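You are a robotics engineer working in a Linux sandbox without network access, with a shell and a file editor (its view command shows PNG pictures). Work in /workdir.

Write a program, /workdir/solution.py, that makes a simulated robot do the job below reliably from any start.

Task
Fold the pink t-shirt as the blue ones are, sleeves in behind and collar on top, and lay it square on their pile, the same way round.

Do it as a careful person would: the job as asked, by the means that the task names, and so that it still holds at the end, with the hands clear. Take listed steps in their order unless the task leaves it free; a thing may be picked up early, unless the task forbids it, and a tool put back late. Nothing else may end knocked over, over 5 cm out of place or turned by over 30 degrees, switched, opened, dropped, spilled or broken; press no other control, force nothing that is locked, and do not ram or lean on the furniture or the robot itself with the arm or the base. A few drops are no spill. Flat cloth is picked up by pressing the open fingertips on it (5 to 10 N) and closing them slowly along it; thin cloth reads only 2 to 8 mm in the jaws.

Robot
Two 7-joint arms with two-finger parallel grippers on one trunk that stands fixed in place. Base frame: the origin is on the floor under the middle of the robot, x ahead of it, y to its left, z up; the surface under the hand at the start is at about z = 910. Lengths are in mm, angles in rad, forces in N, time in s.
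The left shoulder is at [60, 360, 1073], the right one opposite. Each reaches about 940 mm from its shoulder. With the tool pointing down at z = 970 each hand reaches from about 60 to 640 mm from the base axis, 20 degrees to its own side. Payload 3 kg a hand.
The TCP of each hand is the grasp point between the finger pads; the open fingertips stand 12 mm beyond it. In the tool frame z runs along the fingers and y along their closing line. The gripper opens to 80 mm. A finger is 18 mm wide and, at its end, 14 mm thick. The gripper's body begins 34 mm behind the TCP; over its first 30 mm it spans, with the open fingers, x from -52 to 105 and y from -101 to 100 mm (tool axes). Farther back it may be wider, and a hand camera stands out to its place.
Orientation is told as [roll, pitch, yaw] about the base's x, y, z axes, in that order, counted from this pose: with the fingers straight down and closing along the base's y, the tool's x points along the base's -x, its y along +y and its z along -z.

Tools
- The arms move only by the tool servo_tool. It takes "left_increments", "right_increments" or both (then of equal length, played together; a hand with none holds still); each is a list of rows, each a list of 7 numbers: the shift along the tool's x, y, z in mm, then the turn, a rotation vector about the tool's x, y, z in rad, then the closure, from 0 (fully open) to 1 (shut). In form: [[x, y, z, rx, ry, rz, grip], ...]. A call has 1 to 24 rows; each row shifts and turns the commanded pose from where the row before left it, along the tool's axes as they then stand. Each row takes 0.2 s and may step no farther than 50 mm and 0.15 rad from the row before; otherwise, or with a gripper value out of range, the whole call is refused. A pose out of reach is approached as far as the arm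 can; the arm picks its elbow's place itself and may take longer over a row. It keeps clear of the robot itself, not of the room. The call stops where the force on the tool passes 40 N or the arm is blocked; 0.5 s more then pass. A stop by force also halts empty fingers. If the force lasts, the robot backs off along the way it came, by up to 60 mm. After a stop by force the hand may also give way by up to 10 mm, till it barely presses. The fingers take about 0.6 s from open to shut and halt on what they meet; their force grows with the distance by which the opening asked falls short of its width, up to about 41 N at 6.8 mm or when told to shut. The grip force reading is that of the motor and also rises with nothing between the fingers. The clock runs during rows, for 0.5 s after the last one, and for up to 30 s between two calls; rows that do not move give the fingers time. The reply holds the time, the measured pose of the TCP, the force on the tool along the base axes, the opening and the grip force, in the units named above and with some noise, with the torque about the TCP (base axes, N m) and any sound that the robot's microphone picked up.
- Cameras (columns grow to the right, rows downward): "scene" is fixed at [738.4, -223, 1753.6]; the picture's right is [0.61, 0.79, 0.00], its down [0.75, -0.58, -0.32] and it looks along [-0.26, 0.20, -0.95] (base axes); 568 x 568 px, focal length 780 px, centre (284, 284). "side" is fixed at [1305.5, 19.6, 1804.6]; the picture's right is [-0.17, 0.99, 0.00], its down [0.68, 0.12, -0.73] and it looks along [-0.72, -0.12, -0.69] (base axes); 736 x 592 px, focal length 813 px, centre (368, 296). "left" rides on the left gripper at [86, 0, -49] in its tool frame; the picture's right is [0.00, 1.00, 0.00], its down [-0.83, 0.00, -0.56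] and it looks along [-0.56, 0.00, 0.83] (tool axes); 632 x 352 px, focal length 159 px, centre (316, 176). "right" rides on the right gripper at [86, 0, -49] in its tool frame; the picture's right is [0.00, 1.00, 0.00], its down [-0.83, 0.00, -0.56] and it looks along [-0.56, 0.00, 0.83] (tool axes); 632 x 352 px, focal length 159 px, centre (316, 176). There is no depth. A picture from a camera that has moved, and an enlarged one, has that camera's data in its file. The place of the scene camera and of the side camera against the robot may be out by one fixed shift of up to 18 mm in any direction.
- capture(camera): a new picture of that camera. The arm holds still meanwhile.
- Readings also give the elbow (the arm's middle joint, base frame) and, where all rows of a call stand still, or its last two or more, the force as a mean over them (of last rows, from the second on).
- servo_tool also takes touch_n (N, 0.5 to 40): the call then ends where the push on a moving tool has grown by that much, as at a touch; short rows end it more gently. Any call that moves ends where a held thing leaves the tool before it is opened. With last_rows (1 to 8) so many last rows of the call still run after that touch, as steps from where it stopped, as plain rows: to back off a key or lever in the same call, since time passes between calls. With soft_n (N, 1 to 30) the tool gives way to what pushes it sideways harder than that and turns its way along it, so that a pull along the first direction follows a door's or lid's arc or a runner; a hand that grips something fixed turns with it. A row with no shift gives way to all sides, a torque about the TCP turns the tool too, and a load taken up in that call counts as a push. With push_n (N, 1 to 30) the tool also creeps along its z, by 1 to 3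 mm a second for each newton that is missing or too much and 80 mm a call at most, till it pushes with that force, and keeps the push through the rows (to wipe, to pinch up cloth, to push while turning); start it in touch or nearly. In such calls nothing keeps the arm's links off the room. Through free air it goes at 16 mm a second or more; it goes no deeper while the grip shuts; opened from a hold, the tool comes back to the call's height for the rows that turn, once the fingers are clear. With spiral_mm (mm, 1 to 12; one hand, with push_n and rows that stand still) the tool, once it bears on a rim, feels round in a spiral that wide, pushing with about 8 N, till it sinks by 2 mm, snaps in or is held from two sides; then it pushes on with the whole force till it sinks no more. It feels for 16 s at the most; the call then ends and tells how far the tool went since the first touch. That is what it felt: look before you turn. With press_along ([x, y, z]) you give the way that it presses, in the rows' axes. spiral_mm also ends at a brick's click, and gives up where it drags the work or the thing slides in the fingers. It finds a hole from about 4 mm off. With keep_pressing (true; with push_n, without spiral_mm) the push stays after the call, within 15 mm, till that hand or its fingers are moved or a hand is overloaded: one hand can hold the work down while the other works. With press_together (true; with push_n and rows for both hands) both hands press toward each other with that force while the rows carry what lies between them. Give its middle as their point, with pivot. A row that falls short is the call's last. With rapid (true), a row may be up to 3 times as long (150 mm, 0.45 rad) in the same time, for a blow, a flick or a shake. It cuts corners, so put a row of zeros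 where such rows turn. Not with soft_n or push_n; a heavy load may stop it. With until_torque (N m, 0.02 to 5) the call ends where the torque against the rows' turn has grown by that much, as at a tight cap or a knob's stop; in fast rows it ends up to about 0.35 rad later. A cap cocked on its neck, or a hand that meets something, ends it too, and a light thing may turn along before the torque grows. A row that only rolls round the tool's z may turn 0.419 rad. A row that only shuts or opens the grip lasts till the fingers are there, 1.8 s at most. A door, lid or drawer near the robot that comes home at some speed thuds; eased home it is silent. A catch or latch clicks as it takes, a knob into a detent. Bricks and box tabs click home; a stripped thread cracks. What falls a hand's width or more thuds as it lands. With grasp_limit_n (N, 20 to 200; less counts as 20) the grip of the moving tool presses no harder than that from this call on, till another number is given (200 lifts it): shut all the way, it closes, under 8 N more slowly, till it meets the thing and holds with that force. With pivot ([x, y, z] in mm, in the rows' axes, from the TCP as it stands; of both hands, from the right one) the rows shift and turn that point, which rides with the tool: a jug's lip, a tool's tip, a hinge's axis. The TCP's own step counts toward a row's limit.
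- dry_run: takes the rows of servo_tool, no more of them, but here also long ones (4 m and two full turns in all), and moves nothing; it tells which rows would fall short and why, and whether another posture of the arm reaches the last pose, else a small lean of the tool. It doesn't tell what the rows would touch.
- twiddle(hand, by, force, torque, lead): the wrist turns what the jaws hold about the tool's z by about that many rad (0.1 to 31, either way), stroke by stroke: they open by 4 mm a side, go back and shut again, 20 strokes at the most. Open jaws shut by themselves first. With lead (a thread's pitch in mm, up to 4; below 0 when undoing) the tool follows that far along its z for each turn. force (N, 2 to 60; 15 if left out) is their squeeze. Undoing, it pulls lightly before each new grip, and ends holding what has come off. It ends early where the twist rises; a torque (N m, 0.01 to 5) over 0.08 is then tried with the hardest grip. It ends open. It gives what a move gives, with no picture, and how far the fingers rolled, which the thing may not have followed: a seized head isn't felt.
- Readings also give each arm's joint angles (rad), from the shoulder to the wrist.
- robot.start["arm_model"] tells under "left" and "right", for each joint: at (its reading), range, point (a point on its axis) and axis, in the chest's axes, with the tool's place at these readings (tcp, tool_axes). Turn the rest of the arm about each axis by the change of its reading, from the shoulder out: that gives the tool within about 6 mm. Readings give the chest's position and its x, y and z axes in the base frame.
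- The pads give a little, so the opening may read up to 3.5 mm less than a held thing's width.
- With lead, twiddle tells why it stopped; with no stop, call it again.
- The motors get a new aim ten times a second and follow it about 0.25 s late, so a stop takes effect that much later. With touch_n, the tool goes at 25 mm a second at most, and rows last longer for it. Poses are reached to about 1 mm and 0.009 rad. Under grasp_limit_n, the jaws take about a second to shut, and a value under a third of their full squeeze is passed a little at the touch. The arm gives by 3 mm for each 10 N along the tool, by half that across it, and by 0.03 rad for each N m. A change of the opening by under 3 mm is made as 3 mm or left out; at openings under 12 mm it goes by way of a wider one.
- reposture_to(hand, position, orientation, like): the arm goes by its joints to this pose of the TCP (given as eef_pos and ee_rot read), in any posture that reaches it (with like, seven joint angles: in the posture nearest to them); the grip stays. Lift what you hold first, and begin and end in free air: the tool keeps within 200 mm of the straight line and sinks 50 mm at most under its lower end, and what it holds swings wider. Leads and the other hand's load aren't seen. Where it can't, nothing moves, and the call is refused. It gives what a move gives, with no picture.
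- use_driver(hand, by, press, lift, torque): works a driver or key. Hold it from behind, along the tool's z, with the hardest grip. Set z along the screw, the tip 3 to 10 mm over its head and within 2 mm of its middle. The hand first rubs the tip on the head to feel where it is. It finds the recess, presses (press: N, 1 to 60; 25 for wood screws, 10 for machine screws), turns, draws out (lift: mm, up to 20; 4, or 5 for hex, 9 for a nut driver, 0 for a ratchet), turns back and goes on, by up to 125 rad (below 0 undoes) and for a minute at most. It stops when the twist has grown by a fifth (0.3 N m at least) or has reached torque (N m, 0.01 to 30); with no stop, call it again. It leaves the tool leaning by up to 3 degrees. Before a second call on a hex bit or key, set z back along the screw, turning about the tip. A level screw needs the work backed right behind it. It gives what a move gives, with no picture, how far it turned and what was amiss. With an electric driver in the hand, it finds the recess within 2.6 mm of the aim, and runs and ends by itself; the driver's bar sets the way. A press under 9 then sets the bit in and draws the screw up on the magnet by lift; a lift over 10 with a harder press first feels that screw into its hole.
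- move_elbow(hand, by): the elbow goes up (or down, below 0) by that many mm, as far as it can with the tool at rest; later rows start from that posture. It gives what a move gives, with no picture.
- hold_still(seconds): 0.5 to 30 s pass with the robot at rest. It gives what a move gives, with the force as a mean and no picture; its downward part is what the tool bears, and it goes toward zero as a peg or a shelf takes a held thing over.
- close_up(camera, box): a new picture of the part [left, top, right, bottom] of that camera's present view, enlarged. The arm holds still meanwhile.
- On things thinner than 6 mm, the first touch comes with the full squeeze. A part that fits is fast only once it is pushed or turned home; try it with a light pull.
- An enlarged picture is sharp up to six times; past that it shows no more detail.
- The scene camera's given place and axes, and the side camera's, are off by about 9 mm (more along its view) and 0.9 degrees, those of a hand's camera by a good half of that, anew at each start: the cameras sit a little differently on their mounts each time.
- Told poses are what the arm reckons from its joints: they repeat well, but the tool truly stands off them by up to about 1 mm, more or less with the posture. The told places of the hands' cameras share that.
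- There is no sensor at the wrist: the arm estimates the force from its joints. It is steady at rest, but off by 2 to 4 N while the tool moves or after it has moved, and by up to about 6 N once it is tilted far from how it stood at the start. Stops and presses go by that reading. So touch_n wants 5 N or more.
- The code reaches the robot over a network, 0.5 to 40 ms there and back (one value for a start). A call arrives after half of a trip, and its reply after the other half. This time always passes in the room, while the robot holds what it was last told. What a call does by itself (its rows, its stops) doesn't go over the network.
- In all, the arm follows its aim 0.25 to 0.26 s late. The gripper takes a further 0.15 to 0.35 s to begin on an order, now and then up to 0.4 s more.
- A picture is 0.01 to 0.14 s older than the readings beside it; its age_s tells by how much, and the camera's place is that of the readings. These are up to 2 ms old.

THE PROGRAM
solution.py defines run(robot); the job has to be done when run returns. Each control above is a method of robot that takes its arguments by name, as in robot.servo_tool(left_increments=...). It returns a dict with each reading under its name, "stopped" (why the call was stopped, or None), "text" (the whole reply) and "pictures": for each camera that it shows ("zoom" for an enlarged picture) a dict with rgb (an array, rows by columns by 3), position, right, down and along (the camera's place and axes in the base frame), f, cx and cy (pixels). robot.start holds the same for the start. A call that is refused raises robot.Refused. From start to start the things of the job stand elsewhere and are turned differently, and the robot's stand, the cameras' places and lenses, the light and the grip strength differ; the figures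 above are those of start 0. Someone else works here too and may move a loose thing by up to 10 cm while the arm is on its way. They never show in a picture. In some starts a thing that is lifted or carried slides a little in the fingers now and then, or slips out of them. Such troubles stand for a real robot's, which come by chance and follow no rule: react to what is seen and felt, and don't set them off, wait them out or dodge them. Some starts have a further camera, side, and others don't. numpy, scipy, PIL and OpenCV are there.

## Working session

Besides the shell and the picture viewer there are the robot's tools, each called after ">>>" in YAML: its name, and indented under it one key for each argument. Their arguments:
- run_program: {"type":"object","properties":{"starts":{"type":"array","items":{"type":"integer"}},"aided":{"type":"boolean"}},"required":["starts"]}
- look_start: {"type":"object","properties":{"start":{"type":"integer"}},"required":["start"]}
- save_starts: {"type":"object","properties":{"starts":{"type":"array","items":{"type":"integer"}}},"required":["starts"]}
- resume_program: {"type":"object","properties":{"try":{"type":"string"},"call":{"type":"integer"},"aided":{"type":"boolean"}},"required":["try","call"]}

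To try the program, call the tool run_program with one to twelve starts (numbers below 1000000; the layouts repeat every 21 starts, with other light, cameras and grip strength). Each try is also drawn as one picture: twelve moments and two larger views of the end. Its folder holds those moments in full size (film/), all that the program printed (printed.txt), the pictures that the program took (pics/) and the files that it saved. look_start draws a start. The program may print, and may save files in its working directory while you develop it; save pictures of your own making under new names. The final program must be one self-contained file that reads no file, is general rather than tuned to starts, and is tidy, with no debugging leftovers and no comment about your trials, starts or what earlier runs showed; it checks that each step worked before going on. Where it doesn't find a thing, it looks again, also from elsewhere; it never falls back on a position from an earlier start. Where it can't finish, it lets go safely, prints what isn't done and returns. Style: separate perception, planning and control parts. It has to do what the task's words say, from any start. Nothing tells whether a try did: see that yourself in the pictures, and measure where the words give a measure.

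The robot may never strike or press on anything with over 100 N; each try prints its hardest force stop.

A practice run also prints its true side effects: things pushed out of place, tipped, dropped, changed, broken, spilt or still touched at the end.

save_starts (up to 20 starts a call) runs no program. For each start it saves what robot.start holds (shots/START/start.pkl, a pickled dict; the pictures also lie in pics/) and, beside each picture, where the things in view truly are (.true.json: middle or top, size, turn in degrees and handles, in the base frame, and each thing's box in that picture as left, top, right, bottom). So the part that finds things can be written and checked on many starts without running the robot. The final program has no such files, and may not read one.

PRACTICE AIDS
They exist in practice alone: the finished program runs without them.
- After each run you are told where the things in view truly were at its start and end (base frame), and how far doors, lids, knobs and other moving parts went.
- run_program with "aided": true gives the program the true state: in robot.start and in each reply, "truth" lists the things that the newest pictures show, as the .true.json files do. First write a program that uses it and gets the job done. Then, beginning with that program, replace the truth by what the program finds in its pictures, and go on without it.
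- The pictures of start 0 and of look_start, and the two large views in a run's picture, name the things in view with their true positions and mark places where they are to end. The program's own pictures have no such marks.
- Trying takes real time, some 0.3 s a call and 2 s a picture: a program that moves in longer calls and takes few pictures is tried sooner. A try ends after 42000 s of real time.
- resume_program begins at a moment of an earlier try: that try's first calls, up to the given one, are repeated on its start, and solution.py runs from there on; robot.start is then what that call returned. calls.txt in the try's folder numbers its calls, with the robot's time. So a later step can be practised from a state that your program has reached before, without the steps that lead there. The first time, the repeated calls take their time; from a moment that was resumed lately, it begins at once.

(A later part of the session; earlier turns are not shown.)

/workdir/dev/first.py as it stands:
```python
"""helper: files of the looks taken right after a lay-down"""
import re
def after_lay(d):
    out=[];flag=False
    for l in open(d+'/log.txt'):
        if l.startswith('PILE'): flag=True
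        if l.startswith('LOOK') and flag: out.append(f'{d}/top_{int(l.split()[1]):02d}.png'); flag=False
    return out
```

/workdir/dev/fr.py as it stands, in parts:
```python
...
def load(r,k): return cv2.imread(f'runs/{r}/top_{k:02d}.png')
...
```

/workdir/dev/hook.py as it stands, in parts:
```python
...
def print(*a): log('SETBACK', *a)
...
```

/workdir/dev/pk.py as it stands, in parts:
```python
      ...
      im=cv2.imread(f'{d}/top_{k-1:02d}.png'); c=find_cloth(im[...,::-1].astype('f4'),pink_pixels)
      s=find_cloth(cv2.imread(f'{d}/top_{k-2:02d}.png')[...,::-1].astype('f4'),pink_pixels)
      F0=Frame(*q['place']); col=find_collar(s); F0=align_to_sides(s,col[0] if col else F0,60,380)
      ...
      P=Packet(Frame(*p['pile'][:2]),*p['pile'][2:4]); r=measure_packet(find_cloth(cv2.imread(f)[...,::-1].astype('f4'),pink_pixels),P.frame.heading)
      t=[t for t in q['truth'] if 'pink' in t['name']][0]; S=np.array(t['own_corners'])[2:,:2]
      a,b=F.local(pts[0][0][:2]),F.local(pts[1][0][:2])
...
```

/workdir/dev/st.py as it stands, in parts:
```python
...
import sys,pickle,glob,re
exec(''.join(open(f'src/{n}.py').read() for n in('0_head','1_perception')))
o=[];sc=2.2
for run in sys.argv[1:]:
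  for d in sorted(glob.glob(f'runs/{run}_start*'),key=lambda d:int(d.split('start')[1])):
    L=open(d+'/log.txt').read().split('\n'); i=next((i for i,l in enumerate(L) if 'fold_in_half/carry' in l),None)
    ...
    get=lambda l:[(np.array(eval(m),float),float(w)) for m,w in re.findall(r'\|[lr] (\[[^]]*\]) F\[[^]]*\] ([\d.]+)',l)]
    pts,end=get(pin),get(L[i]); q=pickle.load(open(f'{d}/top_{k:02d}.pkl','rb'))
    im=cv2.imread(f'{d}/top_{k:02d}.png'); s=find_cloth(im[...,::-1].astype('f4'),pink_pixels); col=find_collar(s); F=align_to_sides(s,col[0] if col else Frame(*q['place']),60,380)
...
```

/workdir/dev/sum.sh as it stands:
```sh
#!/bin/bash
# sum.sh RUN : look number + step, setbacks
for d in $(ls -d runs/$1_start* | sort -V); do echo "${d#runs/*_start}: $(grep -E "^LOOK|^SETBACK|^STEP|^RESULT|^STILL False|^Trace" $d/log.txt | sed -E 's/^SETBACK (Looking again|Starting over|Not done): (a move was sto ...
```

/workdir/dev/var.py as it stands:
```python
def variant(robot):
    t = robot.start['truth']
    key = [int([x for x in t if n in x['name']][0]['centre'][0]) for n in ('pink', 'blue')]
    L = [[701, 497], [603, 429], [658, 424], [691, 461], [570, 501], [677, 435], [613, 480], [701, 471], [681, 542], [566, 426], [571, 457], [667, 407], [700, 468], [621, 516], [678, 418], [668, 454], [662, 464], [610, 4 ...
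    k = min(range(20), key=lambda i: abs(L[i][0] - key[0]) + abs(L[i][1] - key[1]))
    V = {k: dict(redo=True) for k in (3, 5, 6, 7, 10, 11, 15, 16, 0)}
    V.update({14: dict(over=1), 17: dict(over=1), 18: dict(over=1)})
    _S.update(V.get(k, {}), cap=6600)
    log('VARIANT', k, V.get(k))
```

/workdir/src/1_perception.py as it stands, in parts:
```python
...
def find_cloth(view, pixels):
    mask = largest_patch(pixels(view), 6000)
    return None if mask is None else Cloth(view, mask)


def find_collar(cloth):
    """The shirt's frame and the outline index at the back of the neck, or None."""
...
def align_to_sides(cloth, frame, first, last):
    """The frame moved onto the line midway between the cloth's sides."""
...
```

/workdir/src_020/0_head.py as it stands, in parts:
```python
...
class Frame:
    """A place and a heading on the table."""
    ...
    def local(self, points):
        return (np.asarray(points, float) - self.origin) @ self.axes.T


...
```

```bash
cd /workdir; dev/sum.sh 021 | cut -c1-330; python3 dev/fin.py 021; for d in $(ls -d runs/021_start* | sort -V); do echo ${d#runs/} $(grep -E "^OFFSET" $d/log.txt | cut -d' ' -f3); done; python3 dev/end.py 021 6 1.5
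```

```text
45:  1pu 2sh 3sh 4he 5sh 6 7 8 9 10 11<good>[FORCED.] 12ha[fingers closed on noth] 13ha 14si 15he 16cr 17he[wall cap.]
47:  1pu 2sh 3sh 4he 5 6 7 8 9 10<the shirt lies on the pile, but it is creased>[shirt lies on the pile] 11ha 12si 13he 14cr[wall cap.]
48:  1pu 2sh 3he 4 5 6 7 8<the shirt lies on the pile, but it is not square on the pile and a par>[shirt lies on the pile] 9ha 10si 11he 12sh 13 14[wall cap.]
49:  1pu 2sh 3sh 4he 5 6 7 8 9 10<good>[FORCED.] 11ha 12si 13si 14he 15ha[wall cap.]
52:  1pu 2sh 3he 4sh 5 6 7 8 9<good>[FORCED.] 10ha[stopped in row 1 (righ] 11ha[stopped in row 9 (righ][Letting go where the h] 12ha(moved)[pink t-shirt is not wh] 13ha 14ha 15he 16cr[wall cap.]
53:  1pu 2sh 3si 4he 5sh 6 7 8 9 10<good>[FORCED.] 11ha[stopped in row 9 (left][Letting go where the h] 12ha[a move fell short.] 13ha[a move fell short.] 14ha[a move fell short.] 15ha[a move fell short.] 16ha[a move fell short.] 17ha[a move fell short.][Letting go where the h][a move fell short.] 18ha[a move fell short.][Letting
56:  1pu 2sh 3sh 4he 5cr 6he 7cr 8sh 9cr 10he 11si 12he 13si 14he[wall cap.]
57:  1pu 2sh 3sh 4he 5sh 6he 7sh 8 9 10 11 12 13<good>[FORCED.] 14ha 15si[wall cap.]
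58:  1pu 2sh 3he 4 5 6 7 8 9<the shirt lies on the pile, but its collar is not on top in the middle>[shirt lies on the pile] 10ha 11si 12si 13he 14si[wall cap.]
59:  1pu 2pu 3ha 4si 5he 6sh 7cr 8he 9sh 10he 11 12 13 14 15[wall cap.]
60:  1pu 2sh 3sh 4he 5cr 6he 7cr 8sh 9cr 10he 11sh 12 13 14 15[wall cap.]
63:  1pu 2sh 3sh 4he 5 6 7 8 9<good>[FORCED.] 10ha 11si 12sh 13ha 14si 15sh 16sh[wall cap.]
021s45 238x185 off [2 2] -1deg pile [-5 -1] out 3 fill 0.94 fl [-141    1] cr 0.000 991.0 []
021s47 248x208 off [ 3 -1] 6deg pile [-9  0] out 8 fill 0.88 fl [-148    7] cr 0.025 996.0 ['it is crease']
021s48 241x192 off [-3 -3] 1deg pile [-2 -1] out 18 fill 0.95 fl [-143    9] cr 0.024 991.0 ['it is not sq', 'a part stick']
021s49 238x188 off [ 6 -1] -3deg pile [-8  0] out 3 fill 0.94 fl [-143   12] cr 0.002 995.0 []
021s52 233x190 off [-3  0] 0deg pile [-1 -1] out 9 fill 0.92 fl [-145    8] cr 0.006 1000.0 []
021s53 232x196 off [ 7 -3] -0deg pile [-12  -1] out 6 fill 0.93 fl [-157    2] cr 0.016 989.0 []
021s57 235x197 off [ 6 -4] 1deg pile [-9  0] out 3 fill 0.94 fl [-144   -3] cr 0.006 990.0 []
021s58 232x195 off [9 3] 3deg pile [-8 -2] out 5 fill 0.91 fl [-123    3] cr 0.003 992.0 ['its collar i']
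021s63 235x190 off [-2  5] -2deg pile [-5 -3] out 3 fill 0.95 fl [-137    4] cr 0.004 991.0 []
021_start45 9.3
021_start47 15.2
021_start48 7.8
021_start49 10.9
021_start52 13.0
021_start53 9.5
021_start56
021_start57 5.7
021_start58 9.5
021_start59
021_start60 6.0
021_start63 6.5
```

View /workdir/tmp/a.png

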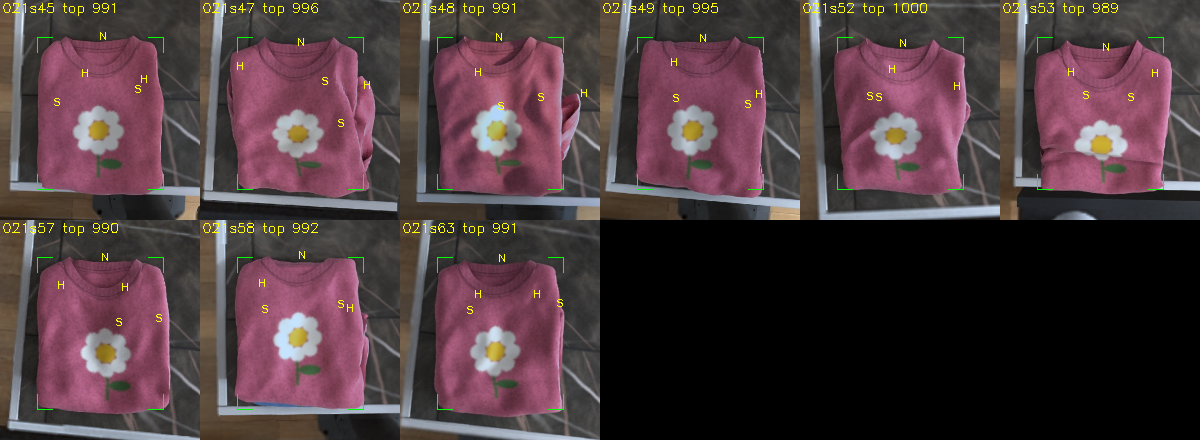

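```bash
cd /workdir && cat > dev/hb.py <<'EOF'
"""hem corners (truth) across the frame: flat shirt, strip, table packet, on the pile"""
import sys,pickle,glob,re
from first import after_lay
exec(''.join(open(f'src/{n}.py').read() for n in('0_head','1_perception')))
R=[]
for run in sys.argv[1:]:
  for d in sorted(glob.glob(f'runs/{run}_start*'),key=lambda d:int(d.split('start')[1])):
    for f in after_lay(d)[:1]:
      k=int(f[-6:-4]); ld=lambda k:pickle.load(open(f'{d}/top_{k:02d}.pkl','rb')); T=lambda k:[t for t in ld(k)['truth'] if 'pink' in t['name']][0]
      s=find_cloth(cv2.imread(f'{d}/top_{k-2:02d}.png')[...,::-1].astype('f4'),pink_pixels); col=find_collar(s); F0=align_to_sides(s,col[0] if col else Frame(*ld(k)['place']),60,380)
      P=Frame(*ld(k)['pile'][:2]); row=[]
      for kk,F in((k-2,F0),(k-1,F0),(k,P)):
          t=T(kk); H=F.local(np.array(t['own_corners'])[:2,:2]); H=H[np.argsort(-H[:,1])]; N=F.local(t['neck'][:2])
          row+=[H[0,1]-N[1],H[1,1]-N[1],abs(H[0,0]-N[0]),abs(H[1,0]-N[0])]
      R.append(row); print(d[5:].replace('_start','s'),np.int_(np.round(row)).reshape(3,4).tolist())
R=np.array(R); print(R.mean(0).round().reshape(3,4),R.std(0).round().reshape(3,4))
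EOF
python3 dev/hb.py 018 019 020 021; python3 dev/pk.py 021 >/dev/null; cp tmp/a.png tmp/b.png; python3 dev/st.py 021 | cut -c1-130; python3 -c "
import cv2,numpy as np
a,b=cv2.imread('tmp/a.png'),cv2.imread('tmp/b.png'); w=max(a.shape[1],b.shape[1]); p=lambda x:np.pad(x,((0,0),(0,w-x.shape[1]),(0,0)))
cv2.imwrite('tmp/a.png',np.vstack([p(a),p(b)]))"
```

```text
018s1 [[10, -31, 380, 393], [28, -23, 3, 4], [65, -49, 21, 38]]
018s4 [[53, -5, 385, 379], [25, -31, 23, 6], [44, -54, 50, 49]]
018s7 [[38, -48, 402, 395], [33, -45, 5, 4], [50, -72, 13, 36]]
018s8 [[28, -73, 390, 377], [41, -49, 3, 21], [84, -67, 46, 39]]
018s12 [[48, -11, 386, 381], [50, -21, 6, 7], [48, -39, 51, 64]]
018s13 [[26, -39, 384, 400], [41, -41, 10, 5], [41, -59, 48, 36]]
018s14 [[22, -39, 388, 379], [29, -37, 4, 11], [44, -89, 39, 77]]
018s15 [[-1, -18, 391, 365], [6, -18, 4, 15], [9, -91, 33, 73]]
018s16 [[44, 9, 394, 381], [6, -6, 15, 34], [32, -69, 36, 53]]
018s17 [[30, -8, 400, 387], [32, -20, 11, 4], [56, -34, 14, 32]]
018s18 [[13, -27, 394, 403], [15, -43, 9, 6], [55, -48, 37, 43]]
018s19 [[35, -18, 403, 377], [36, -24, 3, 23], [52, -48, 40, 68]]
019s21 [[15, -35, 390, 390], [18, -39, 6, 11], [48, -53, 31, 38]]
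019s23 [[37, -17, 410, 387], [25, -42, 6, 11], [37, -66, 26, 52]]
019s24 [[33, -37, 404, 382], [32, -45, 0, 12], [23, -78, 48, 74]]
019s26 [[23, -48, 396, 406], [17, -61, 12, 6], [42, -80, 57, 77]]
019s27 [[29, -25, 396, 392], [24, -44, 0, 9], [65, -59, 45, 63]]
019s30 [[42, -8, 407, 396], [37, -26, 10, 22], [43, -39, 58, 55]]
019s31 [[15, -32, 411, 391], [22, -30, 12, 2], [36, -30, 17, 35]]
019s36 [[31, -56, 396, 389], [41, -45, 12, 5], [50, -58, 35, 37]]
019s37 [[36, -13, 408, 379], [22, -18, 1, 7], [42, -36, 25, 49]]
020s22 [[27, -48, 385, 388], [32, -43, 5, 11], [52, -50, 37, 74]]
020s25 [[34, -49, 388, 389], [36, -48, 2, 14], [53, -85, 45, 78]]
020s33 [[49, -14, 398, 368], [17, -10, 13, 26], [22, -38, 13, 46]]
020s38 [[26, -47, 377, 404], [23, -44, 0, 3], [31, -87, 26, 45]]
020s39 [[97, -49, 416, 354], [87, -61, 22, 41], [59, -61, 18, 83]]
020s40 [[16, -14, 382, 403], [19, -21, 12, 2], [66, -22, 46, 49]]
020s42 [[20, -10, 397, 376], [31, -18, 1, 3], [59, -36, 26, 47]]
020s44 [[37, -25, 406, 389], [40, -42, 12, 8], [33, -73, 23, 57]]
020s51 [[22, -27, 386, 381], [31, -33, 6, 8], [31, -91, 45, 76]]
020s55 [[20, -61, 390, 402], [26, -58, 0, 10], [70, -56, 39, 62]]
021s45 [[14, -19, 399, 383], [23, -23, 5, 8], [27, -62, 56, 65]]
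021s47 [[48, -72, 400, 385], [53, -75, 5, 4], [91, -100, 36, 66]]
021s48 [[22, 0, 382, 373], [47, -23, 1, 9], [31, -128, 53, 83]]
021s49 [[17, -27, 393, 383], [4, -68, 3, 8], [43, -84, 36, 85]]
021s52 [[13, -14, 407, 381], [27, -15, 8, 17], [17, -81, 38, 63]]
021s53 [[26, -27, 405, 393], [36, -42, 7, 2], [52, -74, 38, 40]]
021s57 [[39, -18, 403, 386], [45, -19, 9, 1], [65, -30, 42, 45]]
021s58 [[34, -20, 393, 371], [39, -32, 2, 25], [60, -72, 41, 79]]
021s63 [[25, -29, 386, 387], [21, -40, 12, 5], [36, -53, 53, 53]]
[[ 30. -29. 395. 386.]
 [ 30. -36.   7.  11.]
 [ 47. -62.  37.  57.]] [[16. 19. 10. 11.]
 [15. 16.  6.  9.]
 [17. 22. 12. 16.]]
021s45 9 pinch [386.  68.] [372. -68.] rims [423. 409.] w 6.7 2.8 z 927.0 925.0 end w 3.7 2.8
021s47 8 pinch [374.  63.] [366. -70.] rims [412. 407.] w 5.4 5.4 z 926.0 926.0 end w 5.4 2.7
021s48 6 pinch [386.  69.] [365. -66.] rims [422. 402.] w 3.0 6.3 z 925.0 926.0 end w 3.0 3.4
021s49 8 pinch [387.  71.] [374. -64.] rims [423. 410.] w 4.3 2.9 z 926.0 926.0 end w 4.3 2.9
021s52 7 pinch [392.  68.] [382. -66.] rims [429. 423.] w 5.0 6.9 z 926.0 925.0 end w 4.9 2.9
021s53 8 pinch [376.  69.] [373. -72.] rims [413. 411.] w 3.4 3.1 z 926.0 927.0 end w 3.1 3.1
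021s57 11 pinch [383.  72.] [368. -71.] rims [420. 406.] w 6.2 7.4 z 927.0 927.0 end w 4.3 7.0
021s58 7 pinch [376.  66.] [364. -67.] rims [420. 402.] w 4.7 4.3 z 926.0 926.0 end w 4.3 4.3
021s59 15 pinch [374.  80.] [381. -67.] rims [411. 418.] w 8.4 3.6 z 927.0 925.0 end w 4.5 3.6
021s60 14 pinch [377.  71.] [377. -66.] rims [416. 412.] w 7.2 3.4 z 928.0 928.0 end w 4.0 3.4
021s63 7 pinch [388.  69.] [380. -64.] rims [424. 416.] w 5.3 5.7 z 927.0 926.0 end w 4.9 3.5
```

View /workdir/tmp/a.png

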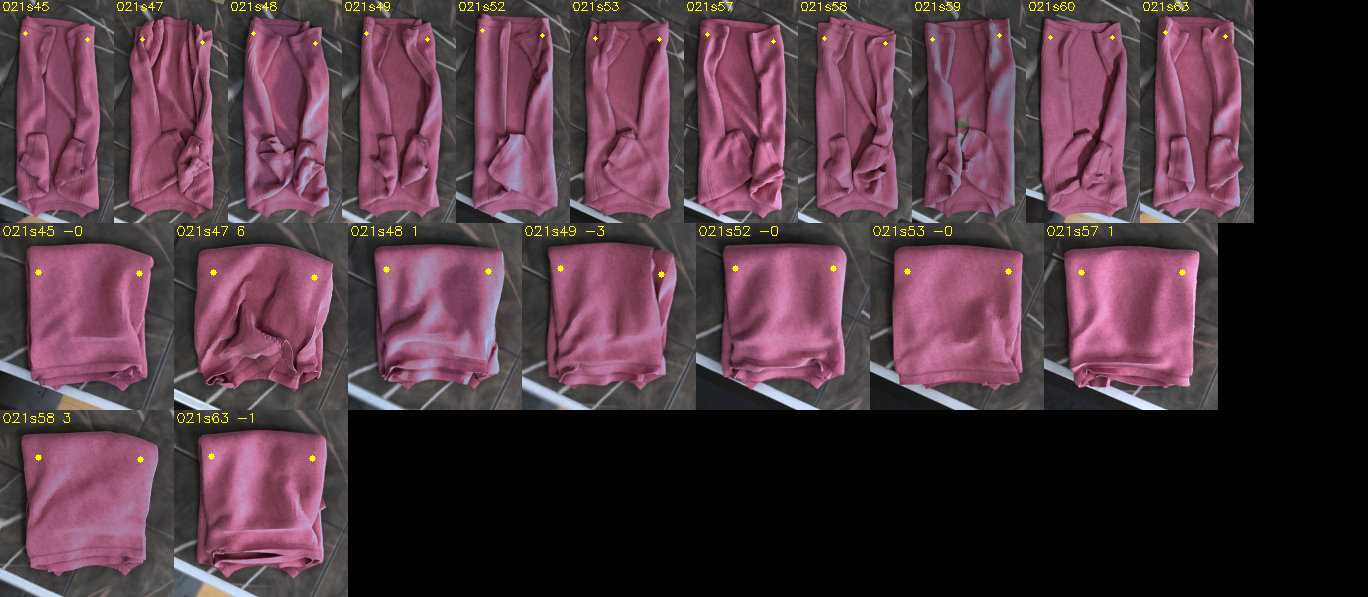

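```bash
cd /workdir && ls runs | sed 's/_start.*//' | uniq -c | tail -9; ls runs/016_start* -d; grep -h -m1 -E "VARIANT|variant" runs/016_start*/log.txt runs/015_start*/log.txt | cut -c1-200; ls runs/016_start0 2>/dev/null | head -40 | tr '\n' ' '; ls runs/021_start48/pics | grep -c png; grep -c . runs/021_start48/calls.txt
```

```text
     12 013
     12 014
      6 015
     12 016
     12 017
     12 018
     12 019
     12 020
     12 021
runs/016_start0
runs/016_start1
runs/016_start10
runs/016_start11
runs/016_start18
runs/016_start2
runs/016_start3
runs/016_start4
runs/016_start5
runs/016_start6
runs/016_start8
runs/016_start9
calls.txt film film.png log.txt pics printed.txt snap1_l.png snap1_r.png snap1_s.png snap2_l.png snap2_r.png snap2_s.png snap3_l.png snap3_r.png snap3_s.png snap4_l.png snap4_r.png snap4_s.png snap5_l.png snap5_r.png snap5_s.png snap6_l.png snap6_r.png snap6_s.png solution.py top_01.pkl top_01.png top_02.pkl top_02.png top_03.pkl top_03.png top_04.pkl top_04.png top_05.pkl top_05.png top_06.pkl top_06.png top_07.pkl top_07.png top_08.pkl 106
244
```

```bash
cd /workdir && ls && wc -l src/*.py && cat build.sh
```

```text
__pycache__
build.sh
dev
pics
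runs
shots
solution.py
src
src_017
src_018
src_019
src_020
start0
tmp
  136 src/0_head.py
  533 src/1_perception.py
  317 src/2_planning.py
  122 src/3_control.py
  415 src/4_job.py
 1523 total
#!/bin/sh
# build.sh final | dev | var
cd /workdir; cat src/[0-9]_*.py > solution.py
[ "$1" != final ] && cat dev/hook.py >> solution.py
[ "$1" = var ] && cat dev/var.py >> solution.py
python3 -m py_compile solution.py
```

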